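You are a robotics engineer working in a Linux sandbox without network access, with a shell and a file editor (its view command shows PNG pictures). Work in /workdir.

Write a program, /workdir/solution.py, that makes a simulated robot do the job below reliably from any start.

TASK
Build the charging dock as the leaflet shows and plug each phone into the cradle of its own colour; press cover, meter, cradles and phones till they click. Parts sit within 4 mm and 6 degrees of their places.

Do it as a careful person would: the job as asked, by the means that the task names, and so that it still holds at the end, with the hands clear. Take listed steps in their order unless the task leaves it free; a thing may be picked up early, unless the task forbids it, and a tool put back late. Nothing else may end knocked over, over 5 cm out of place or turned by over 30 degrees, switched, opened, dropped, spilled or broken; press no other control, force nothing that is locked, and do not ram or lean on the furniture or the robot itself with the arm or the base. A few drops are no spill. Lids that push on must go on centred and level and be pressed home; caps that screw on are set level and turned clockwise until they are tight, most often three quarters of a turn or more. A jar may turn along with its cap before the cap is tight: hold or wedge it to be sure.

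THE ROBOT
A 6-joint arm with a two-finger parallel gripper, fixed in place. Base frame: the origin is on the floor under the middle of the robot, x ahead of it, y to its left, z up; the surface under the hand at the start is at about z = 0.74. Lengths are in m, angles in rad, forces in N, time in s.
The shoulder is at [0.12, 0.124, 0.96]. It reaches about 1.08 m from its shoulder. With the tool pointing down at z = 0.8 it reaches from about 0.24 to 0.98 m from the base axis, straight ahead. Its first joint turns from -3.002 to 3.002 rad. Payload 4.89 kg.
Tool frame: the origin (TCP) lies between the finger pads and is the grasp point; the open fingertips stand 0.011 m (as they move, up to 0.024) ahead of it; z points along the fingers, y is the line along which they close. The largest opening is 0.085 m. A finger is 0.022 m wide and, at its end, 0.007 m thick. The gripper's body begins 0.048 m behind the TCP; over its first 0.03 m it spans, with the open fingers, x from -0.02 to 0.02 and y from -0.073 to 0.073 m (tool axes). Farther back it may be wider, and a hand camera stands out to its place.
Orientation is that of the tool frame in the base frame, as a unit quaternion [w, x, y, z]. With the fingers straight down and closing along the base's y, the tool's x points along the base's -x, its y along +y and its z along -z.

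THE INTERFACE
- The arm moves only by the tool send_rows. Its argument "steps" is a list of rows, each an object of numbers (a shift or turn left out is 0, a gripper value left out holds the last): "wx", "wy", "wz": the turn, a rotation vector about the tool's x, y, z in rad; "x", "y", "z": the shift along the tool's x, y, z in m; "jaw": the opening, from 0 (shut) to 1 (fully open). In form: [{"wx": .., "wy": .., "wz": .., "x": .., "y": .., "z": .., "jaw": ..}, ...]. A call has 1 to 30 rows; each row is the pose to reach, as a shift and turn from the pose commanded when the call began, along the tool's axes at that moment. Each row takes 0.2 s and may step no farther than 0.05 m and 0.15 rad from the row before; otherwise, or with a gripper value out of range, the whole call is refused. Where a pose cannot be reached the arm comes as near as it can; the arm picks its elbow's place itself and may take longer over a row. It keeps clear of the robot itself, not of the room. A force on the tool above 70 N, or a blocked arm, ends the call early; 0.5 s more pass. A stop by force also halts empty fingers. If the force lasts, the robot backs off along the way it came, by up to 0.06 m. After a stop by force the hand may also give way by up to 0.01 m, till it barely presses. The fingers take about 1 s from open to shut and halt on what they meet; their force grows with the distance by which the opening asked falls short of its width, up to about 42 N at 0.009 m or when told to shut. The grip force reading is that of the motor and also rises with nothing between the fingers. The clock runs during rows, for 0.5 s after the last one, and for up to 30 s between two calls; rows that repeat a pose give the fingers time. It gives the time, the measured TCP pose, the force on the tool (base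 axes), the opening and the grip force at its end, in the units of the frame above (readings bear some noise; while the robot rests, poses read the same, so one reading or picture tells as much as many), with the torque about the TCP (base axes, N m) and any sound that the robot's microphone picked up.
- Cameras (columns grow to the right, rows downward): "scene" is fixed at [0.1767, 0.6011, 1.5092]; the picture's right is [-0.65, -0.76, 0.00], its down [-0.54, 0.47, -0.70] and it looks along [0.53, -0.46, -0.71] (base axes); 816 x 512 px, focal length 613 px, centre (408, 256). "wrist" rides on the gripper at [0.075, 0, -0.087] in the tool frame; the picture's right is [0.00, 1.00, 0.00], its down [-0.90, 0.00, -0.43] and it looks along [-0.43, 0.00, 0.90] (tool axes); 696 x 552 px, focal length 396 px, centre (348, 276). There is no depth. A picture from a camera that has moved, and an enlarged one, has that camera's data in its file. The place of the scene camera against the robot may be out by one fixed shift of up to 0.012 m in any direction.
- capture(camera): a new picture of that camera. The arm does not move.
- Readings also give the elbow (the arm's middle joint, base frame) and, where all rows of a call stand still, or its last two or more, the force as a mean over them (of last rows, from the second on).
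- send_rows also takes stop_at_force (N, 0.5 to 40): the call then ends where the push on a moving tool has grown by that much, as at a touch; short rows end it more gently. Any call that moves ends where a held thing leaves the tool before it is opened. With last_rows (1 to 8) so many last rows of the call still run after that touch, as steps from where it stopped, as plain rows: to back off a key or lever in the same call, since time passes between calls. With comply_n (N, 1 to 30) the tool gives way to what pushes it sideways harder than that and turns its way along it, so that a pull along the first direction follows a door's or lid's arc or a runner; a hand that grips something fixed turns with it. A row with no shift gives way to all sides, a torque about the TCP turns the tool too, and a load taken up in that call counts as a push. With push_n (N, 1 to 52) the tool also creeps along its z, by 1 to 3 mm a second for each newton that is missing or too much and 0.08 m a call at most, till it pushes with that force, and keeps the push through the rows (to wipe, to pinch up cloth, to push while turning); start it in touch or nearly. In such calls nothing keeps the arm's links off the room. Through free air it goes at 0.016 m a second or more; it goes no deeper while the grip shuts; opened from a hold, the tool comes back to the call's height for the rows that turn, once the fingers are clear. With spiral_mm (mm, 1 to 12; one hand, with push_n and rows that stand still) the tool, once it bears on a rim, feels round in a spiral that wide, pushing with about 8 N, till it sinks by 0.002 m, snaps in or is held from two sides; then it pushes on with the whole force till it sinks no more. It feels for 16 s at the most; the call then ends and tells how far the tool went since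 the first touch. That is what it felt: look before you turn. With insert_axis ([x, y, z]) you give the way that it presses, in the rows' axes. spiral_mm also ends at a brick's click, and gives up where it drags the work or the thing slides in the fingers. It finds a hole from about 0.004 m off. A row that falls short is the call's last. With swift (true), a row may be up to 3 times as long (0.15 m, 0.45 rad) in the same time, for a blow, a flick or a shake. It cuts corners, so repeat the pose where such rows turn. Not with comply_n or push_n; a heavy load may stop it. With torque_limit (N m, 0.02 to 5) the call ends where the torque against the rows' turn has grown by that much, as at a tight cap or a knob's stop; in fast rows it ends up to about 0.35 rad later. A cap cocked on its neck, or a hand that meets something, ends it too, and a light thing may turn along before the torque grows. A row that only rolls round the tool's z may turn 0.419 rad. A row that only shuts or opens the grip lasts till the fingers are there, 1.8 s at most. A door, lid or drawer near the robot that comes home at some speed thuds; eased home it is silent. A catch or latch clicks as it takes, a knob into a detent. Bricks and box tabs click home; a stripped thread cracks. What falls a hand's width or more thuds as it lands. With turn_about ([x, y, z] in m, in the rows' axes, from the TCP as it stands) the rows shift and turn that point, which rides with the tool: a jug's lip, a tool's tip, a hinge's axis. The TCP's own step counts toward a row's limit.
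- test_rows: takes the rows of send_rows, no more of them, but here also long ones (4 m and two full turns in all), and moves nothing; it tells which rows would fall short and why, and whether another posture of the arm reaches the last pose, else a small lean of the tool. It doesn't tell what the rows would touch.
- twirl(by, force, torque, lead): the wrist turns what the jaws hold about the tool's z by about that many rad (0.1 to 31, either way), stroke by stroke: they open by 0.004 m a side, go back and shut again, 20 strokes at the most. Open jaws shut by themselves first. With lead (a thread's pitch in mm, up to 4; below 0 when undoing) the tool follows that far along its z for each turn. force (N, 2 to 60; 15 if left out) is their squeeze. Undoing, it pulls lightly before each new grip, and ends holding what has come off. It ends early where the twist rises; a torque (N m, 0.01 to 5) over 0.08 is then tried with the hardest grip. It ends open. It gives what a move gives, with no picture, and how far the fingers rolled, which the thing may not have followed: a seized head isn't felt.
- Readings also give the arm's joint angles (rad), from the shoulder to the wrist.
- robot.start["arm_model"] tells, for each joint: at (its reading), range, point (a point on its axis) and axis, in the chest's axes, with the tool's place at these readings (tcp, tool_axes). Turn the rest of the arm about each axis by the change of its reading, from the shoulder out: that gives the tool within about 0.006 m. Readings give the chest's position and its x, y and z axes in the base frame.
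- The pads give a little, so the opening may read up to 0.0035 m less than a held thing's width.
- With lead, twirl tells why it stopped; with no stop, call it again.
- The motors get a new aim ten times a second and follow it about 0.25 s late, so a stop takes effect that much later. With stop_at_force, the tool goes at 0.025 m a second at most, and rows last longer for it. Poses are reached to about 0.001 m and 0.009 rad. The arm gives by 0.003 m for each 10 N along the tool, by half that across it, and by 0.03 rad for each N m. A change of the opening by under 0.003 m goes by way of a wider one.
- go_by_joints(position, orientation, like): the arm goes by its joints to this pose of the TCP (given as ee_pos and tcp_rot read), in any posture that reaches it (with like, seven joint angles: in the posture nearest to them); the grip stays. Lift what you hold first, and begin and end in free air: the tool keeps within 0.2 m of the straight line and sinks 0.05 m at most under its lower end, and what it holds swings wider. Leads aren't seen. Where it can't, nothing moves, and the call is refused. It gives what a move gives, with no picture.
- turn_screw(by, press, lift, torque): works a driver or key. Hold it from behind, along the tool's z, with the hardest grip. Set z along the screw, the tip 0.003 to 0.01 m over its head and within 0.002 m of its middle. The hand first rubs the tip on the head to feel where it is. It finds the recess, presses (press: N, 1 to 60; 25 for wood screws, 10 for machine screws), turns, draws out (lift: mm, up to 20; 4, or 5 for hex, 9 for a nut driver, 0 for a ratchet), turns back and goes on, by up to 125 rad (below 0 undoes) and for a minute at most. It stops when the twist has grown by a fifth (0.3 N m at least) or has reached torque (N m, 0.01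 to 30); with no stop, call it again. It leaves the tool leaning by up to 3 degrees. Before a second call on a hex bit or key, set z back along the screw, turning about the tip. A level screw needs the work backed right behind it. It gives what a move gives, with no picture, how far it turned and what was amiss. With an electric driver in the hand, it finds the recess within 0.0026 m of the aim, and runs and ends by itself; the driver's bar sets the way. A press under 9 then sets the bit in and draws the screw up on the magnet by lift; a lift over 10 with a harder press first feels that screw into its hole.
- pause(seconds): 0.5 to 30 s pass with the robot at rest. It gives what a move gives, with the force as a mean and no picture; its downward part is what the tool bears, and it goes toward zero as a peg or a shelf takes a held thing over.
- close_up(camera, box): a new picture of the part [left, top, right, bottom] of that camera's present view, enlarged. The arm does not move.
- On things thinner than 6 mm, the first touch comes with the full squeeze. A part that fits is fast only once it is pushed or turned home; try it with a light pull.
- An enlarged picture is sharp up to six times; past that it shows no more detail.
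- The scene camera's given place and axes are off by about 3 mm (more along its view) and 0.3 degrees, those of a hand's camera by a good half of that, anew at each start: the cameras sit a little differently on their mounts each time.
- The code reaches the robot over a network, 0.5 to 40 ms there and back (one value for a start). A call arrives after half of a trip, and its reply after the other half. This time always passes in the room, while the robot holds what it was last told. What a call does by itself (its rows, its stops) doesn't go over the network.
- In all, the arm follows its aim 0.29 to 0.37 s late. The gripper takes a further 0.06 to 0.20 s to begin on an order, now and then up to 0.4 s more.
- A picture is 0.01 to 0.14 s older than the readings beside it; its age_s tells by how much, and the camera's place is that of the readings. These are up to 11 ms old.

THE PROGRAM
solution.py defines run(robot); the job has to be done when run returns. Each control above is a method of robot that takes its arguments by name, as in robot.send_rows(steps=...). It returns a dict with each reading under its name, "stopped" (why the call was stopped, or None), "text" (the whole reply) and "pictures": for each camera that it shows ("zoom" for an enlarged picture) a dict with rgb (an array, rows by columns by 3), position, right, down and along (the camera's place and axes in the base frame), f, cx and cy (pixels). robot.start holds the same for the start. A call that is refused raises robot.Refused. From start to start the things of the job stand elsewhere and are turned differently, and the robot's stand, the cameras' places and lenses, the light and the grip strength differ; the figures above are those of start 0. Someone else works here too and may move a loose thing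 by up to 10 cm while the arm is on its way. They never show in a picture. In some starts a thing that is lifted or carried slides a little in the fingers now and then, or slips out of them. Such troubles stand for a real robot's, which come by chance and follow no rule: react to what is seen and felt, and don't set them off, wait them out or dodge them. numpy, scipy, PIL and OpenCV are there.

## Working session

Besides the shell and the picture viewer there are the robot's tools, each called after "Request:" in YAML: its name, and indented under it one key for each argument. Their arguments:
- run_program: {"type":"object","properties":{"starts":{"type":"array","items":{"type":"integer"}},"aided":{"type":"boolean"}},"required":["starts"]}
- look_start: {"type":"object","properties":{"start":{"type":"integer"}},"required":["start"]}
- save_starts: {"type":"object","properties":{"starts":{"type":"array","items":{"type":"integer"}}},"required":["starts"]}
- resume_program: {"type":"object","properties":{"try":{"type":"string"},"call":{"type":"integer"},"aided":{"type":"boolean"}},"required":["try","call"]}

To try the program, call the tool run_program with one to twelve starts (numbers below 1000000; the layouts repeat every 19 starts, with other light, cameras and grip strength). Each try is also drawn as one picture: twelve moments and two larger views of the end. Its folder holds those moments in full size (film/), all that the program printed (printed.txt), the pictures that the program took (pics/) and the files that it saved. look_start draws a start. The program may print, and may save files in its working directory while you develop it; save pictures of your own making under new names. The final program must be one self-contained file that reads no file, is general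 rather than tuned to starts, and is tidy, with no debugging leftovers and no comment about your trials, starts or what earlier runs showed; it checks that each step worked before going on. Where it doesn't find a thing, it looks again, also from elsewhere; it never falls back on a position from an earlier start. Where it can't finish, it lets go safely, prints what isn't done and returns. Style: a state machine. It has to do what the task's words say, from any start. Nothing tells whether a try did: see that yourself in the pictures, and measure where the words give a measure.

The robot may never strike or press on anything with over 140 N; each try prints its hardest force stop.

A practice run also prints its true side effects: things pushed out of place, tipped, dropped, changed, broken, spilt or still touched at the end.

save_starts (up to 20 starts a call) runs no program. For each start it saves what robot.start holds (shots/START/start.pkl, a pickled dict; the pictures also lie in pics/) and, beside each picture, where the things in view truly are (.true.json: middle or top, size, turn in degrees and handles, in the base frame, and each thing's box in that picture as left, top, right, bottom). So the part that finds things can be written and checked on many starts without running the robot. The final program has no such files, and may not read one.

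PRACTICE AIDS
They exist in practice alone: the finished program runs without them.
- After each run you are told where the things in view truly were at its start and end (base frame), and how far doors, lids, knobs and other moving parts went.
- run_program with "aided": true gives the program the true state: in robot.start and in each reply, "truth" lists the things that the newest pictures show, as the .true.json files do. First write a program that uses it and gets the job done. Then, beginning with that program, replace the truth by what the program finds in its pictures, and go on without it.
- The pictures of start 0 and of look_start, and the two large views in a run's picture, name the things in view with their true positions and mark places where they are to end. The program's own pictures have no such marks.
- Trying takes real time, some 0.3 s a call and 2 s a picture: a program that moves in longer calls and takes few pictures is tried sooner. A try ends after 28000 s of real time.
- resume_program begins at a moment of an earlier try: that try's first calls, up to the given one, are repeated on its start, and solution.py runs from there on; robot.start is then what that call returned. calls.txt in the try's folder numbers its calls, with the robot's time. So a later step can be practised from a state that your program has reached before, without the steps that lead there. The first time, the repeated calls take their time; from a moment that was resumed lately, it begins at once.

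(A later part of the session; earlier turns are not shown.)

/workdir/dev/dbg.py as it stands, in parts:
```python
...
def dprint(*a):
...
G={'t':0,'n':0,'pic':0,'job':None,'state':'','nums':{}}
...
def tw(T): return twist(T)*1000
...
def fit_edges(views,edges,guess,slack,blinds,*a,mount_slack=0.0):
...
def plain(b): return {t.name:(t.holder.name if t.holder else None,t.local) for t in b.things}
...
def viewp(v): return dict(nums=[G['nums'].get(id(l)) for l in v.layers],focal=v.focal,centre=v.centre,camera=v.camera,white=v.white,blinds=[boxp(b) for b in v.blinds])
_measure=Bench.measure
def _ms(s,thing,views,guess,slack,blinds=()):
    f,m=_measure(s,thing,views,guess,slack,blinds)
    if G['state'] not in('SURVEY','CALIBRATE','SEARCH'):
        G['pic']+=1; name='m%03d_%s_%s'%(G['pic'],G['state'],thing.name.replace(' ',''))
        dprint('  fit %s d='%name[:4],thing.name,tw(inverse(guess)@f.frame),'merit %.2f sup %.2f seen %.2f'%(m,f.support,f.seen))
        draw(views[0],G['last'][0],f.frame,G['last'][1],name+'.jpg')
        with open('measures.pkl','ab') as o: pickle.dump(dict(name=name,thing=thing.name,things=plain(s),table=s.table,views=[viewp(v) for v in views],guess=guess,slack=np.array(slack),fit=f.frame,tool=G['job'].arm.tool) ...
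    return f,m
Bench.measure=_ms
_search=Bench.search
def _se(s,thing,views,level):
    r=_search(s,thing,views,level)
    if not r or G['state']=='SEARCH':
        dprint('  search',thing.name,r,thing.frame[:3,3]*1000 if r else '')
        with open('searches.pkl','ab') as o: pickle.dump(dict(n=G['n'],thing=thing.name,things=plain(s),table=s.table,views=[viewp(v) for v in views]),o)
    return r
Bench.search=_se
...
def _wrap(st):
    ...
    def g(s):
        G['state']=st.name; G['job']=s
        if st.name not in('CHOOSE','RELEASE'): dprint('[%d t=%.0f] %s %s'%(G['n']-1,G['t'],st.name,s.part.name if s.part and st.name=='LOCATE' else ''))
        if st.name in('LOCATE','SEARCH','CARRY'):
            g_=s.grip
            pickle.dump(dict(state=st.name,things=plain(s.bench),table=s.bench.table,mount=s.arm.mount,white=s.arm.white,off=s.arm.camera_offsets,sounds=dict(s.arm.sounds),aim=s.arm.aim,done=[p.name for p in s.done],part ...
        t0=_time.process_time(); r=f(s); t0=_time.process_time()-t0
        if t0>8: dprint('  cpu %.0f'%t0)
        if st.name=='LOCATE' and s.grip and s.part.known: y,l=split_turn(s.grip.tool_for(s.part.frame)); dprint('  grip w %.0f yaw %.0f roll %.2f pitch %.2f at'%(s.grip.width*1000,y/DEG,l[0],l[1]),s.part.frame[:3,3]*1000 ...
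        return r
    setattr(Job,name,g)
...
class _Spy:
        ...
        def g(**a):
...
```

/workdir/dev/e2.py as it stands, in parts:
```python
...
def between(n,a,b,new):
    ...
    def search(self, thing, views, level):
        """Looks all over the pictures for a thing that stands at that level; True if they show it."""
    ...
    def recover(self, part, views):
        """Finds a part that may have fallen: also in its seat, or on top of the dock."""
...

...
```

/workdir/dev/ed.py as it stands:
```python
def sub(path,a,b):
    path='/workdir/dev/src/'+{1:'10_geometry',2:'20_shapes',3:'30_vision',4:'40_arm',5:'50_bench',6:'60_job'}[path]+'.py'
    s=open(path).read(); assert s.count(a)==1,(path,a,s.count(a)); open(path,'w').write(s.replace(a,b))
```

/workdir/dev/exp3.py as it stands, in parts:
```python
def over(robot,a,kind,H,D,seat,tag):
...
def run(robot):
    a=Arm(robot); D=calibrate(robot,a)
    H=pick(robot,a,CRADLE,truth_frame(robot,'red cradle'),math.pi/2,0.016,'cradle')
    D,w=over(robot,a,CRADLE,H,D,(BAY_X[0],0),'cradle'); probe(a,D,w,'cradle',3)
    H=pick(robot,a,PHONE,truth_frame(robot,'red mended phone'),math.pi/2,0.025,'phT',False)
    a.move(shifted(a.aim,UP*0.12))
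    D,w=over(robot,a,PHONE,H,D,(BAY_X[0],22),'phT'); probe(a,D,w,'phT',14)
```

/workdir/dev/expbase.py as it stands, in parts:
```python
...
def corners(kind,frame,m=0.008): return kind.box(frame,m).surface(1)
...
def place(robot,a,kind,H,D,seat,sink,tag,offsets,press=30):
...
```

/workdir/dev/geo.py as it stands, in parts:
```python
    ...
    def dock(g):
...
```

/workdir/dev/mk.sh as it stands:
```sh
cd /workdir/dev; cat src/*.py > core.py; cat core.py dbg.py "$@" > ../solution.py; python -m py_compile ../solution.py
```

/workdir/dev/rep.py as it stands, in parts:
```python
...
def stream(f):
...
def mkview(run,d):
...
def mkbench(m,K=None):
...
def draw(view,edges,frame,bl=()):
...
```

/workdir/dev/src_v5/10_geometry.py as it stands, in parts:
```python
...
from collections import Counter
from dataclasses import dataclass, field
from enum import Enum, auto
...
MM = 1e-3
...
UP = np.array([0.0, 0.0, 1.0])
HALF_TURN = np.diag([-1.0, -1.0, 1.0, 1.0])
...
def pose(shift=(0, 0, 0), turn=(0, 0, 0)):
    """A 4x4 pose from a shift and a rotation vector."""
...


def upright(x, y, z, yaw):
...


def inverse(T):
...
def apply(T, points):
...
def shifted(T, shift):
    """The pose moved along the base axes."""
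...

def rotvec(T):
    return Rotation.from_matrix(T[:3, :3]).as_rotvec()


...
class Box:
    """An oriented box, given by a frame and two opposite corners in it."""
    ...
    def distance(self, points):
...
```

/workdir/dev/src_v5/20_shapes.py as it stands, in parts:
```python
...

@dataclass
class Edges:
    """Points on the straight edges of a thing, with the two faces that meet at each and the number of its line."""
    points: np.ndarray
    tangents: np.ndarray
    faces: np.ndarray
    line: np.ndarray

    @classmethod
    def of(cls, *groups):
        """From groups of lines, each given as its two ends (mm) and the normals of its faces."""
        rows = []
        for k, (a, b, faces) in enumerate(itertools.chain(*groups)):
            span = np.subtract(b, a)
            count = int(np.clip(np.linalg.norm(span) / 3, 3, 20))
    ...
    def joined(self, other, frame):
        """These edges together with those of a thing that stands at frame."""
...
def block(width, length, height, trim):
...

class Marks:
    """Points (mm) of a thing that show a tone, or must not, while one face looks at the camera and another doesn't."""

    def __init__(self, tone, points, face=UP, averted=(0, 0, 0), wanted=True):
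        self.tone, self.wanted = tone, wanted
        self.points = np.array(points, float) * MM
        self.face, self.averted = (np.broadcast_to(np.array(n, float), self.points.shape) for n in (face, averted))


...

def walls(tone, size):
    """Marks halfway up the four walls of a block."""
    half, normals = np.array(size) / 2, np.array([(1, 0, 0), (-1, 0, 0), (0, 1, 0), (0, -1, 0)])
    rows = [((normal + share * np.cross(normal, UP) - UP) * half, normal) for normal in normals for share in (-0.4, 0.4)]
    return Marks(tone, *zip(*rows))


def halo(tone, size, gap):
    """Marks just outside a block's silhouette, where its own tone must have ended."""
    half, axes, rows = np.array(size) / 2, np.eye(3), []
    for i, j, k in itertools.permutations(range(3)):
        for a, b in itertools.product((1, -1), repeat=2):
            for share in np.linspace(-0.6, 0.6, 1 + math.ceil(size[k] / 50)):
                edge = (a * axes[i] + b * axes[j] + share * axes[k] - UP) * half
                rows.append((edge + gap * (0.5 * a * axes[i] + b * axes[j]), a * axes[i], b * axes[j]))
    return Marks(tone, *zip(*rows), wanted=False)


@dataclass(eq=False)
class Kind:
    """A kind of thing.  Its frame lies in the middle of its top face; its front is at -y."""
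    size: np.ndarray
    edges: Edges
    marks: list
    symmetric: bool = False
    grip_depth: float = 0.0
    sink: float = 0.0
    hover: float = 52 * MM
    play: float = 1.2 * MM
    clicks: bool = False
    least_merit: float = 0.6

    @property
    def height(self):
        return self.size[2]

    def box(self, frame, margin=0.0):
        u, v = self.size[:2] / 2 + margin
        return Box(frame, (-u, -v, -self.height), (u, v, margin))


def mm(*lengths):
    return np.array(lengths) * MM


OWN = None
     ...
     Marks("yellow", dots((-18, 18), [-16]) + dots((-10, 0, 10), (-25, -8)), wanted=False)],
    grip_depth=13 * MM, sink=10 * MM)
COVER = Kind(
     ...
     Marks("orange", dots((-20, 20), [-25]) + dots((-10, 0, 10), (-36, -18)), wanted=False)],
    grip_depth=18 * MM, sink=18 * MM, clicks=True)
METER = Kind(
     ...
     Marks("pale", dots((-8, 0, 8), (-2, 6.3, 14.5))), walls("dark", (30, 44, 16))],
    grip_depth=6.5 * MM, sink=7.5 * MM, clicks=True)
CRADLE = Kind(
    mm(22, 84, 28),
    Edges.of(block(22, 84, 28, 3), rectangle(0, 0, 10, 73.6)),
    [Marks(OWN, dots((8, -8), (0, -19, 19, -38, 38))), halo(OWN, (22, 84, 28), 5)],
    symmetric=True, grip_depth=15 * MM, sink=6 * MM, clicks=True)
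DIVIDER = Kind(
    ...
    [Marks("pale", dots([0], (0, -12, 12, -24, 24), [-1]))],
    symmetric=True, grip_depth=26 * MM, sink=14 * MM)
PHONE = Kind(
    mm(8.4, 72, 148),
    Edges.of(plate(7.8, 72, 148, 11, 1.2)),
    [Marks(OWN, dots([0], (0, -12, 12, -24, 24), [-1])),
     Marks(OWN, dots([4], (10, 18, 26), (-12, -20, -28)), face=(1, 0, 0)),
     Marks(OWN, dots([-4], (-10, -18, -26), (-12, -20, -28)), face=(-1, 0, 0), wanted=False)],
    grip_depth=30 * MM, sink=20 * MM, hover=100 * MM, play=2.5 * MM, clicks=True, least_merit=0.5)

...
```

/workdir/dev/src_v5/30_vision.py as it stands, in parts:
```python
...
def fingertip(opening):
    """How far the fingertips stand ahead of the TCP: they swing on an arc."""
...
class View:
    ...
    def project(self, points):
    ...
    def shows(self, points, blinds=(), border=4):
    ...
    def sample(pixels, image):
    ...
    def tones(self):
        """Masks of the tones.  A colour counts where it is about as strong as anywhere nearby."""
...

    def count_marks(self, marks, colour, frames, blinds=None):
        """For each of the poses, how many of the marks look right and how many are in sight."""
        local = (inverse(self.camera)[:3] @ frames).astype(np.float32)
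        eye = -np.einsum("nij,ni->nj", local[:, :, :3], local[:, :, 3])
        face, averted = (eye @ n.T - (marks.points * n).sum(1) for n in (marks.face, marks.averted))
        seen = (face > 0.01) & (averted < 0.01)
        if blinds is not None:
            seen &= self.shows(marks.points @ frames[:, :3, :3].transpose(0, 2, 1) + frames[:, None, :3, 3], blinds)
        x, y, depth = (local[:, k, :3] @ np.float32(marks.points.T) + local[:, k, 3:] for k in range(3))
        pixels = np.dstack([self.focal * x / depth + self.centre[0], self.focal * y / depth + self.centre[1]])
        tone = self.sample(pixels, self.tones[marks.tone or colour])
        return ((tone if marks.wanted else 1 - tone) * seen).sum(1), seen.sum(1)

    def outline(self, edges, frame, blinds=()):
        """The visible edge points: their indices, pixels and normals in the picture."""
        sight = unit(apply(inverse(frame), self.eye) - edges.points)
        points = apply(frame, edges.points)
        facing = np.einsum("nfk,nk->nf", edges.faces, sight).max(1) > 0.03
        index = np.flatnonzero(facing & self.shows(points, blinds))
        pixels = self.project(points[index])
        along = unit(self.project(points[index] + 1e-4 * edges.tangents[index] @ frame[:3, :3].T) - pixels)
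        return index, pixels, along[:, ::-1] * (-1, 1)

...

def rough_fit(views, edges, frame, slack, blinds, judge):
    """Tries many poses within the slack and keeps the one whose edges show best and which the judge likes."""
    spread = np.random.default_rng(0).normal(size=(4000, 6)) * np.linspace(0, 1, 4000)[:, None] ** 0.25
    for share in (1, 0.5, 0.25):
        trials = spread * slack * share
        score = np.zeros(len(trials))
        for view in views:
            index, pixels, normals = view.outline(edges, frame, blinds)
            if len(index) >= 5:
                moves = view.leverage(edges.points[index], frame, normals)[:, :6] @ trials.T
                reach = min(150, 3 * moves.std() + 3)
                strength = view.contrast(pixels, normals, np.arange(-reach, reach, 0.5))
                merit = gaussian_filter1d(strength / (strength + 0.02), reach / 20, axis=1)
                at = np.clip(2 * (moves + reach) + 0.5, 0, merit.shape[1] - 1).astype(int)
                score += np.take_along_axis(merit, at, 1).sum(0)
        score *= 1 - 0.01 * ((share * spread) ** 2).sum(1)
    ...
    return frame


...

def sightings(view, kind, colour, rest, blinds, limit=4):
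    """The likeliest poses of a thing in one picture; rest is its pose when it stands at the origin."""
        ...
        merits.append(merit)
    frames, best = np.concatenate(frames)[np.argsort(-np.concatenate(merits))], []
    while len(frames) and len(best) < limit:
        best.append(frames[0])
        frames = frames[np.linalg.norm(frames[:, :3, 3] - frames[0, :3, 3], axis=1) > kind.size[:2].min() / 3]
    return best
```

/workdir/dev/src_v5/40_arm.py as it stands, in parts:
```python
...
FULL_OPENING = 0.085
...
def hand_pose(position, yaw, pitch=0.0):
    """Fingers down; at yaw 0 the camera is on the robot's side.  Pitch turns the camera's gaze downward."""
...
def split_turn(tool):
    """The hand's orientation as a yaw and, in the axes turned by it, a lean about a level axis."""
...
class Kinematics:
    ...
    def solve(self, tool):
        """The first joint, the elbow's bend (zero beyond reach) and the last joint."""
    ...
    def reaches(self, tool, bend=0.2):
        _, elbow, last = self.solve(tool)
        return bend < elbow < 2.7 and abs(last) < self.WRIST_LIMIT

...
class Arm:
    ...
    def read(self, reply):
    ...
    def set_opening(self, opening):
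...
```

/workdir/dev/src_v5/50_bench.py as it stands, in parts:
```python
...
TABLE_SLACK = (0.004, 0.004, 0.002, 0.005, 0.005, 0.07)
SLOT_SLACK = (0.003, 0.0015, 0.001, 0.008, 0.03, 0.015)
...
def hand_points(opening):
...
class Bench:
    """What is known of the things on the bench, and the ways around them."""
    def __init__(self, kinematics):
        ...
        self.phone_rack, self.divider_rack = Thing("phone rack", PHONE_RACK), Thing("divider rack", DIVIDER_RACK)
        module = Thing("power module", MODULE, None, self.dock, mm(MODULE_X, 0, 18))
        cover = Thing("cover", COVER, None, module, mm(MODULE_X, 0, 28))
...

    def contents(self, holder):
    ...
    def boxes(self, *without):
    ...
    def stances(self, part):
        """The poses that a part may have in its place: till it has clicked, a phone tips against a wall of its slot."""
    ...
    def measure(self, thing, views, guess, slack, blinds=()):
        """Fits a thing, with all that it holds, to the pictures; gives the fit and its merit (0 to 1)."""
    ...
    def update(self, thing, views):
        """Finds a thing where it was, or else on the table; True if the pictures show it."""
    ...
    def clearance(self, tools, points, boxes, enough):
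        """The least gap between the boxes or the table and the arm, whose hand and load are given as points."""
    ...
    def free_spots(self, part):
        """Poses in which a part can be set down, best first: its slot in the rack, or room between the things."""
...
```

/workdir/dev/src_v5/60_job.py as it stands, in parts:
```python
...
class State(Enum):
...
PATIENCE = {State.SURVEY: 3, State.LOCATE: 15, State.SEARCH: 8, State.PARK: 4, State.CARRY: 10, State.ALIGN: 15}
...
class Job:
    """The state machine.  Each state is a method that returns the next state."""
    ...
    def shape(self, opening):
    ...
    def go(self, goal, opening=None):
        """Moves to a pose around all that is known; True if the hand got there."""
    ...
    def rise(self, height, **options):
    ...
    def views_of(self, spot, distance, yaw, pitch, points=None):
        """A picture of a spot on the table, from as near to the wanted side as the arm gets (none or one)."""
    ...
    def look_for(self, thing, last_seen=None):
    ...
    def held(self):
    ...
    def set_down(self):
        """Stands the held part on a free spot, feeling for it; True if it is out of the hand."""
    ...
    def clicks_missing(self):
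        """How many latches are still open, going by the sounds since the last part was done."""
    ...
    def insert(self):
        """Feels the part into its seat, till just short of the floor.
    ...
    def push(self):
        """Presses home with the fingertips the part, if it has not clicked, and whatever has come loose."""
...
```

View /tmp/s.png

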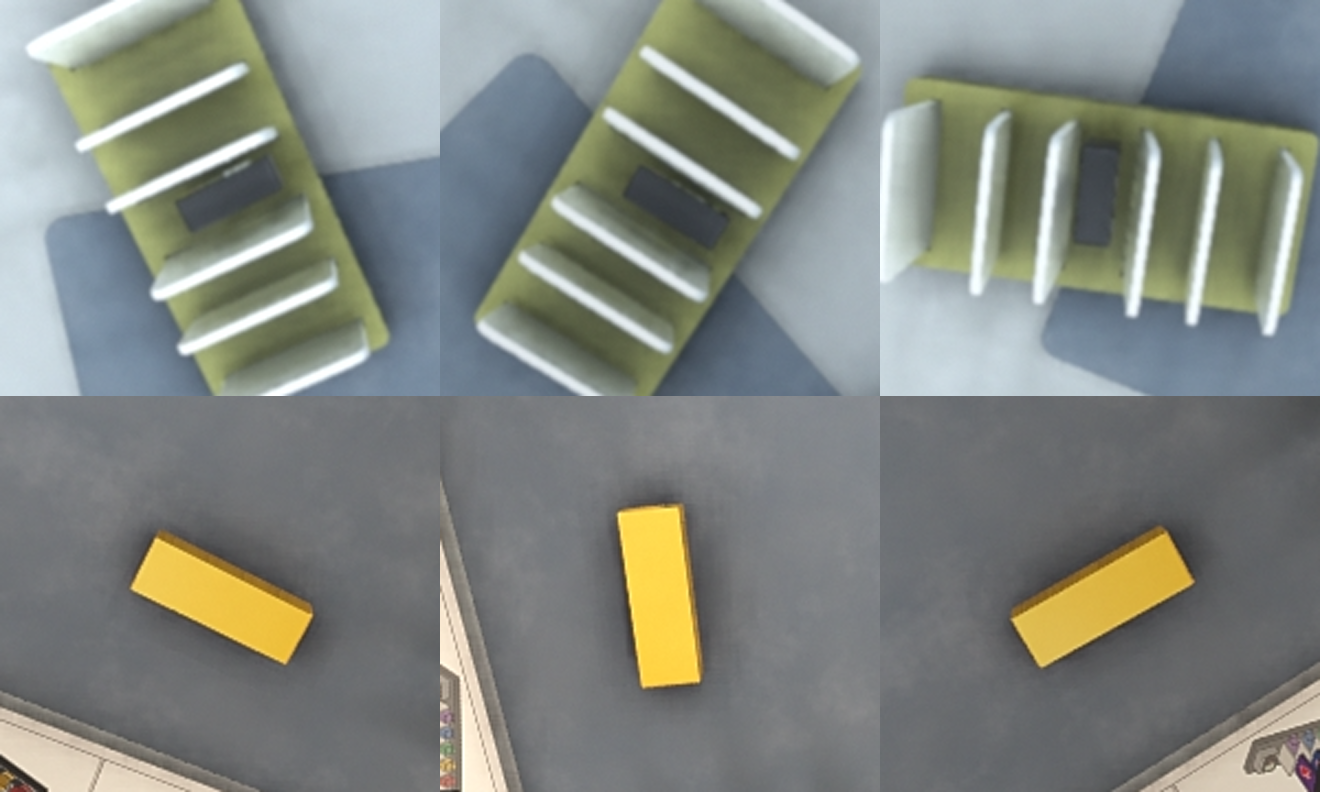

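```bash
cd /workdir/dev; cat > e6.py <<'EOF'
from ed import sub
from e2 import between
# geometry
sub(1,'''def rotvec(T):''','''def jostled(frames, spread, rng):
    """The poses, each moved at random: spread gives three shifts and three turns in its own axes."""
    draws = rng.normal(size=(len(frames), 6)) * spread
    moves = np.tile(np.eye(4), (len(frames), 1, 1))
    moves[:, :3, 3], moves[:, :3, :3] = draws[:, :3], Rotation.from_rotvec(draws[:, 3:]).as_matrix()
    return frames @ moves


def rotvec(T):''')
sub(1,'from dataclasses import dataclass, field','from dataclasses import dataclass, field, replace')
# shapes
sub(2,'''class Marks:''','''def wireframe(size):
    """All twelve edges of a block (mm), without its corners."""
    half, axes, lines = np.array(size) / 2, np.eye(3), []
    for k, a, b in itertools.product(range(3), (1, -1), (1, -1)):
        faces = a * axes[k - 1], b * axes[k - 2]
        lines.append((*((sum(faces) + end * axes[k] - UP) * half for end in (-0.75, 0.75)), faces))
    return lines


class Marks:''')
between(2,'def walls(tone, size):','def mm(*lengths):','''def walls(tone, size):
    """Marks halfway up the four walls of a block."""
    half, normals = np.array(size) / 2, np.array([(1, 0, 0), (-1, 0, 0), (0, 1, 0), (0, -1, 0)])
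    rows = [((n + share * np.cross(n, UP) - UP) * half, n) for n in normals for share in (-0.4, 0.4)]
    return Marks(tone, *zip(*rows))


def halo(tone, size, gap):
    """Marks just outside a block's silhouette, where its tone must have ended; with a gap below 0, just inside."""
    half, axes, rows = np.array(size) / 2, np.eye(3), []
    for i, j, k in itertools.permutations(range(3)):
        for a, b in itertools.product((1, -1), repeat=2):
            for share in np.linspace(-0.6, 0.6, 1 + math.ceil(size[k] / 50)):
                edge = (a * axes[i] + b * axes[j] + share * axes[k] - UP) * half
                rows.append((edge + gap * (0.5 * a * axes[i] + b * axes[j]), a * axes[i], b * axes[j]))
    return Marks(tone, *zip(*rows), wanted=gap < 0)


@dataclass
class Face:
    """A face of a thing: its frame within the thing's, and the thing's size along that frame's axes."""
    frame: np.ndarray
    size: np.ndarray

    @property
    def rest(self):
        """The thing's pose when it lies at the origin with this face up."""
        return pose(UP * self.size[2]) @ inverse(self.frame)


@dataclass(eq=False)
class Kind:
    """A kind of thing.  Its frame lies in the middle of its top face; its front is at -y."""
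    size: np.ndarray
    edges: Edges
    marks: list
    tone: str = None
    symmetric: bool = False
    grip_depth: float = 0.0
    sink: float = 0.0
    hover: float = 52 * MM
    play: float = 1.2 * MM
    clicks: bool = False
    least_merit: float = 0.6

    @property
    def height(self):
        return self.size[2]

    def box(self, frame, margin=0.0):
        u, v = self.size[:2] / 2 + margin
        return Box(frame, (-u, -v, -self.height), (u, v, margin))

    def turned(self, turn):
        """The pose of the thing turned about its middle."""
        return pose(-UP * self.height / 2, turn) @ pose(UP * self.height / 2)

    @cached_property
    def faces(self):
        """The top, the two ends, the two sides and the bottom."""
        faces = []
        for quarters in ((0, 0, 0), (1, 0, 0), (-1, 0, 0), (0, 1, 0), (0, -1, 0), (2, 0, 0)):
            turned = self.turned(np.multiply(quarters, math.pi / 2))
            size = np.abs(self.size @ turned[:3, :3])
            faces.append(Face(turned @ pose(UP * (size[2] - self.height) / 2), size))
        return faces

    @cached_property
    def all_round(self):
        """The same kind, described so that it can be told from any side."""
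        size = self.size / MM
        return replace(self, edges=Edges.of(wireframe(size)).joined(self.edges, np.eye(4)),
                       marks=[halo(self.tone, size, -2), *self.marks], least_merit=0.45)


''')
sub(2,'    grip_depth=13 * MM, sink=10 * MM)','    tone="pale", grip_depth=13 * MM, sink=10 * MM)')
sub(2,'    grip_depth=18 * MM, sink=18 * MM, clicks=True)','    tone="pale", grip_depth=18 * MM, sink=18 * MM, clicks=True)')
sub(2,'    grip_depth=6.5 * MM,','    tone="dark", grip_depth=6.5 * MM,')
sub(2,'    symmetric=True, grip_depth=15 * MM,','    tone=OWN, symmetric=True, grip_depth=15 * MM,')
sub(2,'    symmetric=True, grip_depth=26 * MM,','    tone="pale", symmetric=True, grip_depth=26 * MM,')
sub(2,'    grip_depth=30 * MM, sink=20 * MM,','    tone=OWN, grip_depth=30 * MM, sink=20 * MM,')
# vision
between(3,'    def count_marks(self','    def outline(self','''    def place_marks(self, marks, frames):
        """For each of the poses, the pixels of the marks and which of them are turned toward the camera."""
        local = (inverse(self.camera)[:3] @ frames).astype(np.float32)
        eye = -np.einsum("nij,ni->nj", local[:, :, :3], local[:, :, 3])
        face, averted = (eye @ n.T - (marks.points * n).sum(1) for n in (marks.face, marks.averted))
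        x, y, depth = (local[:, k, :3] @ np.float32(marks.points.T) + local[:, k, 3:] for k in range(3))
        pixels = np.dstack([self.focal * x / depth + self.centre[0], self.focal * y / depth + self.centre[1]])
        return pixels, (face > 0.01) & (averted < 0.01)

    def count_marks(self, marks, colour, frames, blinds=None):
        """For each of the poses, how many of the marks look right and how many are in sight."""
        pixels, seen = self.place_marks(marks, frames)
        if blinds is not None:
            seen &= self.shows(marks.points @ frames[:, :3, :3].transpose(0, 2, 1) + frames[:, None, :3, 3], blinds)
        tone = self.sample(pixels, self.tones[marks.tone or colour])
        return ((tone if marks.wanted else 1 - tone) * seen).sum(1), seen.sum(1)

    def prominence(self, kind, colour, frames, gap):
        """For each of the poses, how well a block of the kind's size and tone would stand out there (0 to 1)."""
        (inner, seen), (outer, _) = (self.place_marks(halo(OWN, kind.size / MM, g), frames) for g in (-gap, gap))
        inside, outside = self.sample(inner, self.rgb), self.sample(outer, self.rgb)
        step = np.linalg.norm(inside - outside, axis=2) / (inside.mean(2) + outside.mean(2) + 120)
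        tone = 0.3 + 0.7 * self.sample(inner, self.tones[kind.tone or colour])
        return (seen * tone * step / (step + 0.05)).sum(1) / (seen.sum(1) + 1)

''')
between(3,'@dataclass\nclass Fit:','def rough_fit','''@dataclass
class Fit:
    """A thing's pose, the share of its edge points that lie on edges, and the share that is in sight.

    Its merit (0 to 1) counts the colours too.
    """
    frame: np.ndarray
    support: float = 0.0
    seen: float = 0.0
    merit: float = 0.0
    mount: np.ndarray = field(default_factory=lambda: np.eye(4))


''')
sub(3,'''    frames, best = np.concatenate(frames)[np.argsort(-np.concatenate(merits))], []
    while len(frames) and len(best) < limit:
        best.append(frames[0])
        frames = frames[np.linalg.norm(frames[:, :3, 3] - frames[0, :3, 3], axis=1) > kind.size[:2].min() / 3]
    return best
''','''    return distinct(np.concatenate(frames), np.concatenate(merits), kind.size[:2].min() / 3)


def tumbles(views, kind, colour, spot, levels, boxes):
    """The likeliest poses of a part that fell near a spot and lies any way round, outside the boxes."""
    def merits_of(frames, gap):
        middles = frames[:, :3, 3] - frames[:, :3, 2] * kind.height / 2
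        free = np.min([box.distance(middles) for box in boxes], axis=0) > kind.size.min() / 4
        return free * sum(view.prominence(kind, colour, frames, gap) for view in views)

    rng, frames = np.random.default_rng(0), []
    for level, face in itertools.product(levels, kind.faces[:2] + kind.faces[3:4]):
        tried = jostled(np.tile(pose((*spot[:2], level)), (30000, 1, 1)), (0.06, 0.06, 0, 0, 0, 10), rng) @ face.rest
        frames.append(tried[np.argsort(-merits_of(tried, 4))[:30]])
    frames = np.concatenate(frames)
    for gap in (4, 4, 3, 3, 2, 2, 1.5, 1.5):
        brood = jostled(np.repeat(frames, 60, 0), np.repeat((0.5 * MM, 0.02), 3) * gap, rng)
        brood[::60] = frames
        merits = merits_of(brood, gap).reshape(-1, 60)
        frames = brood[60 * np.arange(len(frames)) + merits.argmax(1)]
    return distinct(frames, merits.max(1), 8 * MM)
''')
sub(3,'def sightings(view, kind, colour, rest, blinds, limit=4):','''def distinct(frames, merits, apart):
    """The best few of the poses that lie so far apart."""
    frames, best = frames[np.argsort(-merits)], []
    while len(frames) and len(best) < 4:
        best.append(frames[0])
        frames = frames[np.linalg.norm(frames[:, :3, 3] - frames[0, :3, 3], axis=1) > apart]
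    return best


def sightings(view, kind, colour, rest, blinds):''')
sub(4,'bend < elbow < 2.7 and','bend < elbow < 2.8 and')
EOF
python e6.py; sh mk.sh; cat > t_tum.py <<'EOF'
from rep import *
import sys,time
rows=[]
for run,c in (('026_start87',(0.556,-0.128,0.77)),('026_start93',(0.735,0.286,0.753))):
    run='/workdir/runs/'+run
    m=[m for m in stream(run+'/recover.pkl') if len(m['views'])==3][-1]; ims=[]
    b,N=mkbench(m); p=N[m['thing']]; views=[mkview(run,d) for d in m['views']]
    spot=apply(views[0].camera,np.array([0,-0.12,1])*0.42); print('spot',spot*1000,c)
    for n in (2,3):
        t0=time.time(); g=tumbles(views[:n],p.kind,p.colour,spot,(b.table,b.table+0.022),b.boxes(p)); print(time.time()-t0)
        for f in g: print(apply(f,(0,0,-p.kind.height/2))*1000,f[2,:3].round(2)*100,sum(v.prominence(p.kind,p.colour,f[None],1.5) for v in views[:n])*100/n)
    for v in views:
        u=v.project(np.array(c)).astype(int); im=draw(v,p.kind.all_round.edges,g[0])
        im=np.pad(im,((150,150),(150,150),(0,0)))[u[1]+90:u[1]+210,u[0]+80:u[0]+220]
        ims.append(cv2.resize(im,None,fx=2.2,fy=2.2,interpolation=cv2.INTER_CUBIC))
    rows.append(np.hstack(ims))
cv2.imwrite('/tmp/s.png',np.vstack(rows)[...,::-1])
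EOF
OMP_NUM_THREADS=1 python t_tum.py
```

```text
spot [566.9 -94.3 741.5] (0.556, -0.128, 0.77)
2.289517879486084
[ 551.1 -123.1  778.4] [99. -6. 15.] [60.9]
[ 550.8 -122.6  779.9] [ 99.   6. -14.] [60.6]
[577.9  86.4 786. ] [ 19. -98.   6.] [60.4]
[579.3  18.3 770.4] [  4. -92. -38.] [56.7]
3.0228545665740967
[ 551.2 -123.4  776. ] [99. -5. 16.] [60.2]
[ 551.3 -123.1  778.4] [100.   5.  -2.] [58.5]
[ 551.4 -120.9  790.8] [-35. -93. -14.] [57.8]
[ 553.8 -120.5  782.9] [97.  9. 22.] [56.2]
spot [678.8 277.5 746. ] (0.735, 0.286, 0.753)
2.383328437805176
[736.3 286.8 754.3] [95. 25. 20.] [83.6]
[735.7 285.9 751.1] [23. -8. 97.] [82.6]
[736.4 286.6 752.3] [ 98.  -4. -20.] [82.1]
[737.  287.1 745.4] [100.  -7.   4.] [81.]
3.5777223110198975
[737.1 285.8 752. ] [ 97. -11.  20.] [82.4]
[736.2 286.6 749.7] [18. -8. 98.] [82.2]
[735.7 285.9 756.1] [ 97.  10. -20.] [81.2]
[737.  286.6 744.3] [99.  9. -5.] [78.9]
```

View /tmp/s.png

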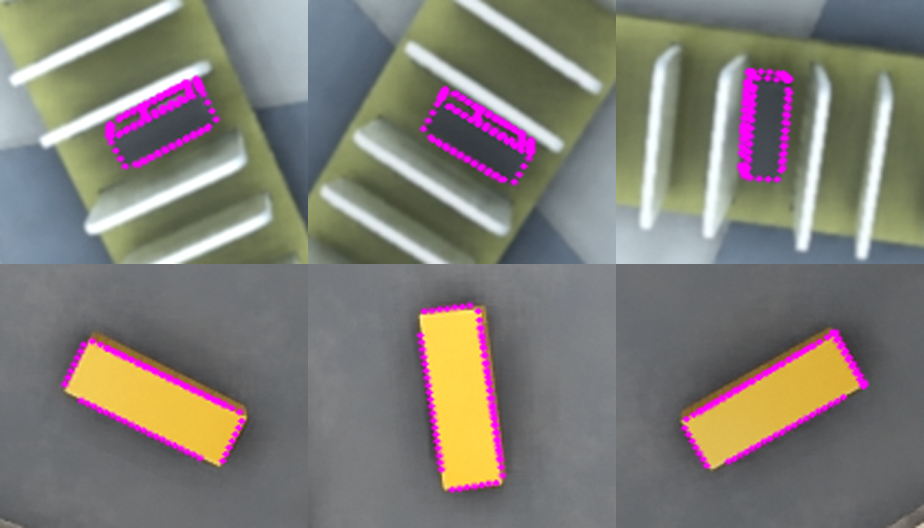

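```bash
cd /workdir/dev; cat > e7.py <<'EOF'
from ed import sub
from e2 import between
sub(5,'''DOCK_SLACK =''','''FALLEN_SLACK = (0.003, 0.003, 0.003, 0.05, 0.05, 0.05)
DOCK_SLACK =''')
sub(5,'''    local: np.ndarray = None

''','''    local: np.ndarray = None
    fallen: bool = False

''')
sub(5,'''    def put(self, frame, holder=None):''','''    @property
    def upper_face(self):
        return max(self.kind.faces, key=lambda face: (self.frame @ face.frame)[2, 2])

    def put(self, frame, holder=None):''')
between(5,'@dataclass\nclass Grip:','@lru_cache\ndef hand_points','''@dataclass
class Grip:
    """A way to hold a part: its pose in the tool's frame, its width between the fingers and how deep they reach.

    A grip that is askew is only good for moving the part aside or turning it over.
    """
    hold: np.ndarray
    width: float
    depth: float
    askew: bool

    @property
    def opening(self):
        return min(FULL_OPENING, self.width + 0.013)

    def tool_for(self, frame):
        return frame @ inverse(self.hold)

    def best_face(self, kind):
        """The number of the first face that can be up when the part is set down from this grip."""
        for number, face in enumerate(kind.faces):
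            stands = face.size[:2].min() > 0.01
            if stands and apply(self.tool_for(face.rest), hand_points(self.width))[:, 2].min() > 1.5 * MM:
                return number
        return None


def grips(kind, face, rolls):
    """The ways to hold a part by the face that is up, each with its cost."""
    toppled = face is not kind.faces[0]
    depth = min(face.size[2] - MM, 18 * MM) if toppled else kind.grip_depth
    pitches = np.arange(-8, 7) * 0.13 if toppled else np.arange(-5, 5) * 0.13
    middle = pose((0, 0, -depth / 2))
    for quarter in range(4):
        length, width = face.size[quarter % 2], face.size[1 - quarter % 2]
        if width > FULL_OPENING - 0.010:
            continue
        reach = fingertip(width)
        shifts = np.linspace(-1, 1, 9) * length / 2 if toppled else np.linspace(-1, 1, 5) * max(0, length / 2 - 0.015)
        awkward = 3 if width < 0.01 else 0.2 * (width > length > 0.01) + 0.3 * (kind is PHONE and quarter > 0)
        for pitch, shift in itertools.product(pitches, np.unique(shifts)):
            tool = hand_pose((0, 0, 0), quarter * math.pi / 2, pitch)
            along = np.cross(tool[:3, 1], UP)
            x, y, _ = apply(tool, (0, 0, reach - depth / 2)) + shift * along
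            tool[:3, 3] = -x, -y, reach * math.cos(pitch) + 0.011 * abs(math.sin(pitch)) - depth
            for roll in rolls:
                cost = awkward + max(-2 * pitch, 4 * pitch) + 30 * abs(shift) + (roll != 0) + 250 * width * abs(roll)
                rolled = face.frame @ middle @ pose(turn=roll * along) @ inverse(middle) @ tool
                yield cost, Grip(inverse(rolled), width, depth, roll != 0)


def turning_grips(kind, face):
    """The ways to hold a toppled part: a block is set down nearer to upright, a plate goes straight to its place."""
    for cost, grip in grips(kind, face, [0]):
        if kind.size[0] < 0.01:
            if grip.hold[2, 2] < -0.45:
                yield cost, grip
        elif (number := grip.best_face(kind)) is not None:
            yield cost + 10 * ((number + 1) // 2), replace(grip, askew=True)


''')
between(5,'    def measure(self, thing','    def search(self, thing','''    def measure(self, thing, views, guesses, slack, kind=None):
        """Fits a thing, with all that it holds, to the pictures; gives the best fit that the guesses lead to."""
        kind, inside = kind or thing.kind, self.contents(thing)
        edges = kind.edges
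        if thing is self.dock:
            for part in inside:
                edges = edges.joined(part.kind.edges, part.local)
        fits = [Fit(np.eye(4))]
        for guess in guesses:
            blinds = [*self.boxes(thing, *inside), *(part.kind.box(guess @ part.local) for part in inside)]
            judge = partial(likeness, views, kind, thing.colour, blinds=blinds)
            fit = fit_edges(views, edges, guess, slack, blinds, judge)
            fit.merit = fit.support * judge(fit.frame[None])[0]
            fit.convincing = fit.merit > kind.least_merit
            fits.insert(-1, fit)
        return max(fits, key=lambda fit: fit.merit)

    def measure_at_rest(self, thing, views, guesses, holder):
        """Fits a thing that stands in a holder or on the table, or that has fallen and may lie any way round."""
        if thing.fallen and not holder:
            return self.measure(thing, views, guesses, FALLEN_SLACK, thing.kind.all_round)
        return self.measure(thing, views, guesses, SLOT_SLACK if holder else TABLE_SLACK)

    def find(self, thing, views, guesses, holder=None):
        """Takes the best of the guesses for a thing's pose; True if the pictures bear it out."""
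        fit = self.measure_at_rest(thing, views, guesses, holder)
        if fit.convincing:
            flipped = thing.kind.symmetric and thing.known and fit.frame[:3, 0] @ thing.frame[:3, 0] < 0
            thing.put(fit.frame @ HALF_TURN if flipped else fit.frame, holder)
        return fit.convincing

''')
sub(3,'''    merit: float = 0.0
''','''    merit: float = 0.0
    convincing: bool = False
''')
between(5,'    def recover(self, part','    def take_stock','''    def recover(self, part, views):
        """Finds a part that stands upright: in its seat, in its rack or, unless it fell, on the table."""
        if self.find(part, views, self.stances(part), self.dock):
            return True
        if part.holder:
            self.update(part.holder, views)
        return (part.holder or not part.fallen) and self.update(part, views)

    def rummage(self, part, views, spot):
        """Finds a part that fell near a spot, and tells by the features of its top which way round it lies."""
        kind, levels = part.kind, (self.table, self.dock.frame[2, 3])
        turns = [kind.turned(turn) for turn in (np.zeros(3), *math.pi * np.eye(3))]
        fits = [self.measure_at_rest(part, views, [guess @ turn], None)
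                for guess in tumbles(views, kind, part.colour, spot, levels, self.boxes(part)) for turn in turns]
        fit = max(fits, key=lambda fit: fit.seen * (2 * fit.support - 1) + fit.merit / 2)
        if fit.convincing:
            part.put(fit.frame)
        return fit.convincing

''')
sub(5,'''        rolls = [0] if part.holder else np.arange(-3, 4) * 0.13
        options = []
        for (cost, grip), flip in itertools.product(grips(part.kind, rolls), flips):
''','''        face, rolls = part.upper_face, [0] if part.holder else np.arange(-3, 4) * 0.13
        ways = grips(part.kind, face, rolls) if face is part.kind.faces[0] else turning_grips(part.kind, face)
        options = []
        for (cost, grip), flip in itertools.product(ways, flips):
''')
between(5,'    def free_spots(self, part','    def pokes','''    def free_spots(self, part, grip):
        """Poses in which a held part can be set down, best first: its slot in the rack, or room between the things."""
        if part.holder not in (None, self.dock):
            yield from (part.frame @ pose((shift * MM, 0, 0)) for shift in (0, 1.5, -1.5, 3, -3))
            return
        boxes, number = self.boxes(part), grip.best_face(part.kind)
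        if number is not None:
            places = [thing.frame[:2, 3] for thing in self.things if thing.known and thing is not self.board]
            spots = np.vstack([np.linspace(a, b, 6)[1:-1] for a, b in itertools.combinations(places, 2)])
            spots = np.column_stack([spots, np.full(len(spots), self.table)])
            room = np.min([box.distance(spots) for box in boxes], axis=0) - part.kind.size[:2].max() / 2
            awkward = np.linalg.norm(spots - part.frame[:3, 3], axis=1) + 4 * abs(np.hypot(*spots.T[:2]) - 0.6)
            order = np.argsort(0.05 * awkward - np.minimum(room, 0.1))
            rest = part.kind.faces[number].rest
            yaw = split_turn(grip.tool_for(part.frame))[0] - split_turn(grip.tool_for(rest))[0]
            for k, eighths in itertools.product(order[room[order] > 0.01][:20], (0, 1, -1, 2, -2, 3, -3, 4)):
                frame = upright(*spots[k], yaw + eighths * math.pi / 4) @ rest
                tool = grip.tool_for(frame)
                if self.kinematics.reaches(tool) and self.clearance([tool], hand_points(grip.opening), boxes, MM) > 0:
                    yield frame
        yield part.frame

''')
between(5,'        options = []\n        for end, quarter, lean','            poses = [tool @ pose((0, 0, -back))','''        slants = [(0.45, 0), (0.55, 0), (0.7, 0)] if crowded else [(0, 0), (0, 0.25), (0, -0.25)]
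        options = []
        for end, quarter, (lean, pitch) in itertools.product(ends, range(4), slants):
            half_x, half_y = mm(7, 11) if quarter % 2 else mm(11, 7)
            edge = part.frame @ pose((0, end * part.kind.size[1] / 2, 0), (-end * lean, 0, 0))
            spot = side * (half_x - 4.5 * MM), end * (half_y - (4 if crowded else 7) * MM), 0.011 * abs(pitch)
            tool = edge @ hand_pose(spot, quarter * math.pi / 2, pitch) @ pose((0, 0, -fingertip(0)))
''')
sub(5,'''                options.append((abs(self.kinematics.solve(tool)[2]) + 10 * lean - 3000 * gap, tool, gap))''',
'''                cost = abs(self.kinematics.solve(tool)[2]) + 10 * lean + 40 * abs(pitch) - 3000 * gap
                options.append((cost, tool, gap))''')
# job
sub(6,'''# How often a state''','''# From where a missing thing is looked for: the side and the hand's pitch.  The flat views are for one that fell.
SEARCH_SIDES = ((0, 0.2), (1.0, 0.2), (-1.0, 0.2), (-1.5, -0.2), (0, -0.2), (1.5, -0.2))

# How often a state''')
sub(6,'State.PARK: 4,','State.PARK: 7,')
between(6,'        fit, merit = self.bench.measure(dock','    def look_for','''        fit = self.bench.measure(dock, [view], [dock.frame], DOCK_SLACK)
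        if fit.merit > 0.45:
            dock.put(fit.frame)
        return fit.merit > 0.45

''')
sub(6,'''        if math.dist(self.held()[:2, 3]''','''        self.part.fallen = True
        if math.dist(self.held()[:2, 3]''')
sub(6,'free_spots(self.part):','free_spots(self.part, self.grip):')
between(6,'        fit, merit = max((bench.measure(part, views, guess','            return self.look_for(part)\n        part.put(fit.frame, part.holder)','''        fit = bench.measure_at_rest(part, views, guesses, part.holder)
        if not fit.convincing and not (self.sought is part and fit.support > 0.45):
''')
between(6,'        for side in (0, 1.0, -1.0):','        if not thing.holder:\n            thing.put(None)','''        for side, pitch in SEARCH_SIDES if thing.fallen else SEARCH_SIDES[:3]:
            views += self.views_of(spot, 0.42, math.atan2(spot[1], spot[0]) + side, pitch)
            if len(views) > bool(thing.holder) and seek(thing, views):
                return State.CHECK if thing.holder is bench.dock else State.CHOOSE
        if thing.fallen and views and bench.rummage(thing, views, spot):
            return State.CHOOSE
''')
sub(6,'(part.kind.grip_depth + 6 * MM)','(self.grip.depth + 6 * MM)')
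sub(6,'''        fit, _ = max((self.bench.measure(part, [view], self.held(), slack * wider) for wider in (1, 3)),
                     key=lambda outcome: outcome[1])''','''        fit = max((self.bench.measure(part, [view], [self.held()], slack * wider) for wider in (1, 3)),
                  key=lambda fit: fit.merit)''')
sub(6,'''        then = State.RELEASE if self.part.base.kind.clicks else State.PRESS
''','''        then = State.RELEASE if self.part.base.kind.clicks and not self.visits[State.RELEASE] else State.PRESS
''')
between(6,'        fit, merit = max((bench.measure(part, [view], guess @','    def push(self)','''        fit = bench.measure(part, [view], [stance @ self.flip for stance in bench.stances(part)], SLOT_SLACK)
        if fit.support < 0.4 and self.sought is not part:
            return self.look_for(part)
        loose, miss = part.kind.clicks and not self.arm.sounds["snap"], math.dist(fit.frame[:3, 3], place[:3, 3])
        exact = fit.merit > 0.8 and part.kind.height < 0.05 and miss < 1.5 * MM
        part.put(fit.frame if exact or loose and self.visits[State.PUSH] != 2 else place, bench.dock)
        if self.clicks_missing() > 0 and self.visits[State.PUSH] < 3:
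            return State.PUSH
        if loose and (miss > 4 * MM or self.visits[State.RELEASE] < 2):
            part.put(fit.frame, None if part.base is bench.dock else part.base)
            return State.LOCATE
        return State.CHOOSE

''')
EOF
python e7.py && python - <<'EOF'
s=open('/workdir/dev/dbg.py').read()
a=s.index('_measure=Bench.measure'); b=s.index('_search=Bench.search')
s=s[:a]+'''_measure=Bench.measure
def _ms(s,thing,views,guesses,slack,kind=None):
    f=_measure(s,thing,views,guesses,slack,kind)
    if G['state'] not in('SURVEY','CALIBRATE','SEARCH'):
        guess=guesses[0]
        G['pic']+=1; name='m%03d_%s_%s'%(G['pic'],G['state'],thing.name.replace(' ',''))
        dprint('  fit %s d='%name[:4],thing.name,tw(inverse(guess)@f.frame),'merit %.2f sup %.2f seen %.2f'%(f.merit,f.support,f.seen))
        draw(views[0],G['last'][0],f.frame,G['last'][1],name+'.jpg')
        with open('measures.pkl','ab') as o: pickle.dump(dict(name=name,thing=thing.name,things=plain(s),table=s.table,views=[viewp(v) for v in views],guess=guess,guesses=guesses,slack=np.array(slack),fit=f.frame,tool=G['job'].arm.tool,allround=bool(kind)),o)
    return f
Bench.measure=_ms
_rummage=Bench.rummage
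def _ru(s,part,views,spot):
    with open('rummage.pkl','ab') as o: pickle.dump(dict(n=G['n'],thing=part.name,things=plain(s),table=s.table,views=[viewp(v) for v in views],spot=spot),o)
    r=_rummage(s,part,views,spot); dprint('  rummage',part.name,len(views),r,*((apply(part.frame,(0,0,-part.kind.height/2))*1000,part.frame[2,:3]*100) if r else ())); return r
Bench.rummage=_ru
'''+s[b:]
s=s.replace("s.part.frame[:3,3]*1000)\n        return r","s.part.frame[:3,3]*1000,'up',s.part.frame[2,:3]*100,'askew'*s.grip.askew)\n        return r")
open('/workdir/dev/dbg.py','w').write(s)
EOF
sh mk.sh; cat exp10.py; cat data.py
```

```text
_choose=Job.choose
def _xc(s):
    if s.holding: return State.CARRY
    part=next((p for p in s.bench.parts if p not in s.done and p.kind is not DIVIDER),None)
    if part is not s.part: s.part,s.visits=part,Counter()
    if part is None: return State.FINISH
    return State.LOCATE if part.known else State.SURVEY
Job.choose=_xc
def _xp(s):
    arm,part,bench=s.arm,s.part,s.bench; G['state']='PRESS'
    dprint('[%d t=%.0f] PRESS'%(G['n']-1,G['t']),'poke')
    if not part.base.kind.clicks: return s.lower(np.arange(1,-20,-1.5)*MM) or State.ALIGN
    pops=arm.sounds['pop']
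    for h in np.arange(3,0,-1.0)*MM:
        r=s.lower([h])
        if r: dprint('  RESULT early',part.name,arm.sounds['pop']-pops); return r
        if arm.force[2]-s.weight>1: break
    before=inverse(bench.place_of(part))@s.held()
    s.let_go(0.008)
    place=bench.place_of(part); part.put(place,bench.dock)
    fit,m=bench.measure(part,[s.picture()],place,SLOT_SLACK); lean=tw(inverse(place)@fit.frame)
    turn=np.round(yaw_of(inverse(place)@arm.aim@HAND_DOWN)/(math.pi/2))*math.pi/2
    tool=place@hand_pose((0,0,fingertip(0)),turn)
    if not arm.kinematics.reaches(shifted(tool,UP*0.02)): tool=s.grip.tool_for(place); tool=shifted(tool,place[:3,3]-apply(tool,(0,0,fingertip(0))))
    arm.move(shifted(tool,UP*0.02),opening=0); arm.set_opening(0)
    arm.move(shifted(tool,UP*0.005),rest=2); F=[]
    for h in np.arange(3,-9,-1.0)*MM:
        arm.move(shifted(tool,UP*h),rest=2); F.append(arm.force@place[:3,:3])
        if arm.sounds['snap']>s.snaps or arm.force[2]>12: break
    p1=arm.sounds['pop']-pops
    arm.move(shifted(arm.aim,UP*0.04),stride=0.02)
    dprint('  RESULT poke',part.name,'snap',arm.sounds['snap']-s.snaps,'pop',p1,arm.sounds['pop']-pops,'held',tw(before)[[0,1,4]],'free',lean[[0,1,4]],'F',np.array(F)[:,2],F[-1][:2])
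    arm.set_opening(0.08)
    return State.CHECK
Job.press=_xp
import pickle,glob
from core import *
np.set_printoptions(suppress=True,linewidth=170,precision=2)
def load(s):
    d=pickle.load(open(glob.glob(f'/workdir/runs/*_start{s}/survey.pkl')[0],'rb'))
    views=[View(v['pic'],v['tool']@MOUNT,hand_boxes(v['tool'],v['opening'])[:9]) for v in d['views']]
    T={}
    for tr in [d['start']['truth']]+[v['truth'] for v in d['views']]:
        for t in tr:
            F=upright(t['centre'][0],t['centre'][1],t['foot_top_z'][1],t['yaw']*DEG)
            L=T.setdefault(t['name'],[])
            if not any(np.linalg.norm(F[:3,3]-G[:3,3])<0.005 for G in L): L.append(F)
    return views,T,d['start']
```

```bash
cd /workdir/dev; cat > exp11.py <<'EOF'
WANT=globals().get('WANT') or ('power module','cover','meter','purple cradle','blue cradle','green cradle','yellow cradle','red cradle')
X={'skip':set(),'dropped':set()}
def _xc(s):
    if s.holding: return State.CARRY
    part=next((p for p in s.bench.parts if p not in s.done and p.name in WANT and p not in X['skip'] and p.base not in X['skip']),None)
    if part is not s.part:
        if s.part: dprint('  RESULT',s.part.name,'done' if s.part in s.done else 'FAILED',{k.name:v for k,v in s.visits.items() if k.name in('LOCATE','SEARCH','PARK','ALIGN')})
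        s.part,s.visits,s.arm.sounds=part,Counter(),Counter()
    if part is None: return State.FINISH
    return State.LOCATE if part.known else State.SURVEY
Job.choose=_xc
_fin=Job.finish
def _xf(s):
    if s.part is None: return _fin(s)
    if s.holding: s.set_down()
    if s.holding: return _fin(s)
    X['skip'].add(s.part); return State.CHOOSE
Job.finish=_xf
PATIENCE[State.SURVEY]=1
_car=Job.carry
def _xk(s):
    p=s.part
    if p in X['dropped'] or p.name in globals().get('KEEP',()): return _car(s)
    X['dropped'].add(p); rng=np.random.default_rng(int(abs(p.frame[0,3])*1e6))
    h,l=p.holder,p.local; p.put(p.frame); fs=Grip.best_face; Grip.best_face=lambda *a:0
    spots=list(itertools.islice(s.bench.free_spots(p,s.grip),60)); Grip.best_face=fs; p.holder,p.local=h,l
    for k in range(60):
        spot=spots[rng.integers(len(spots))]; a=rng.choice([0,math.pi/2,math.pi,-math.pi/2])+rng.normal()*0.15
        if p.kind is CRADLE or p.kind.size[0]<0.01: a=rng.choice([math.pi/2,-math.pi/2])
        ang=rng.uniform(1.0,1.2) if p.kind.size[0]>0.01 else 0.4
        f=shifted(spot@p.kind.turned(ang*np.array([math.cos(a),math.sin(a),0])),UP*(0.06 if p.kind.size[0]>0.01 else 0.012))
        t=s.grip.tool_for(f)
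        if s.arm.kinematics.reaches(t) and s.bench.clearance([t],*s.shape(0.08),0.01)>0.005 and s.go(t):
            s.arm.set_opening(0.085); s.holding=False; s.rise(0.05); dprint('  DROPPED',p.name,f[:3,3]*1000)
            p.fallen=True
            return s.look_for(p,f)
    return _car(s)
Job.carry=_xk
EOF
sh mk.sh exp11.py
```

```text
(no output)
```

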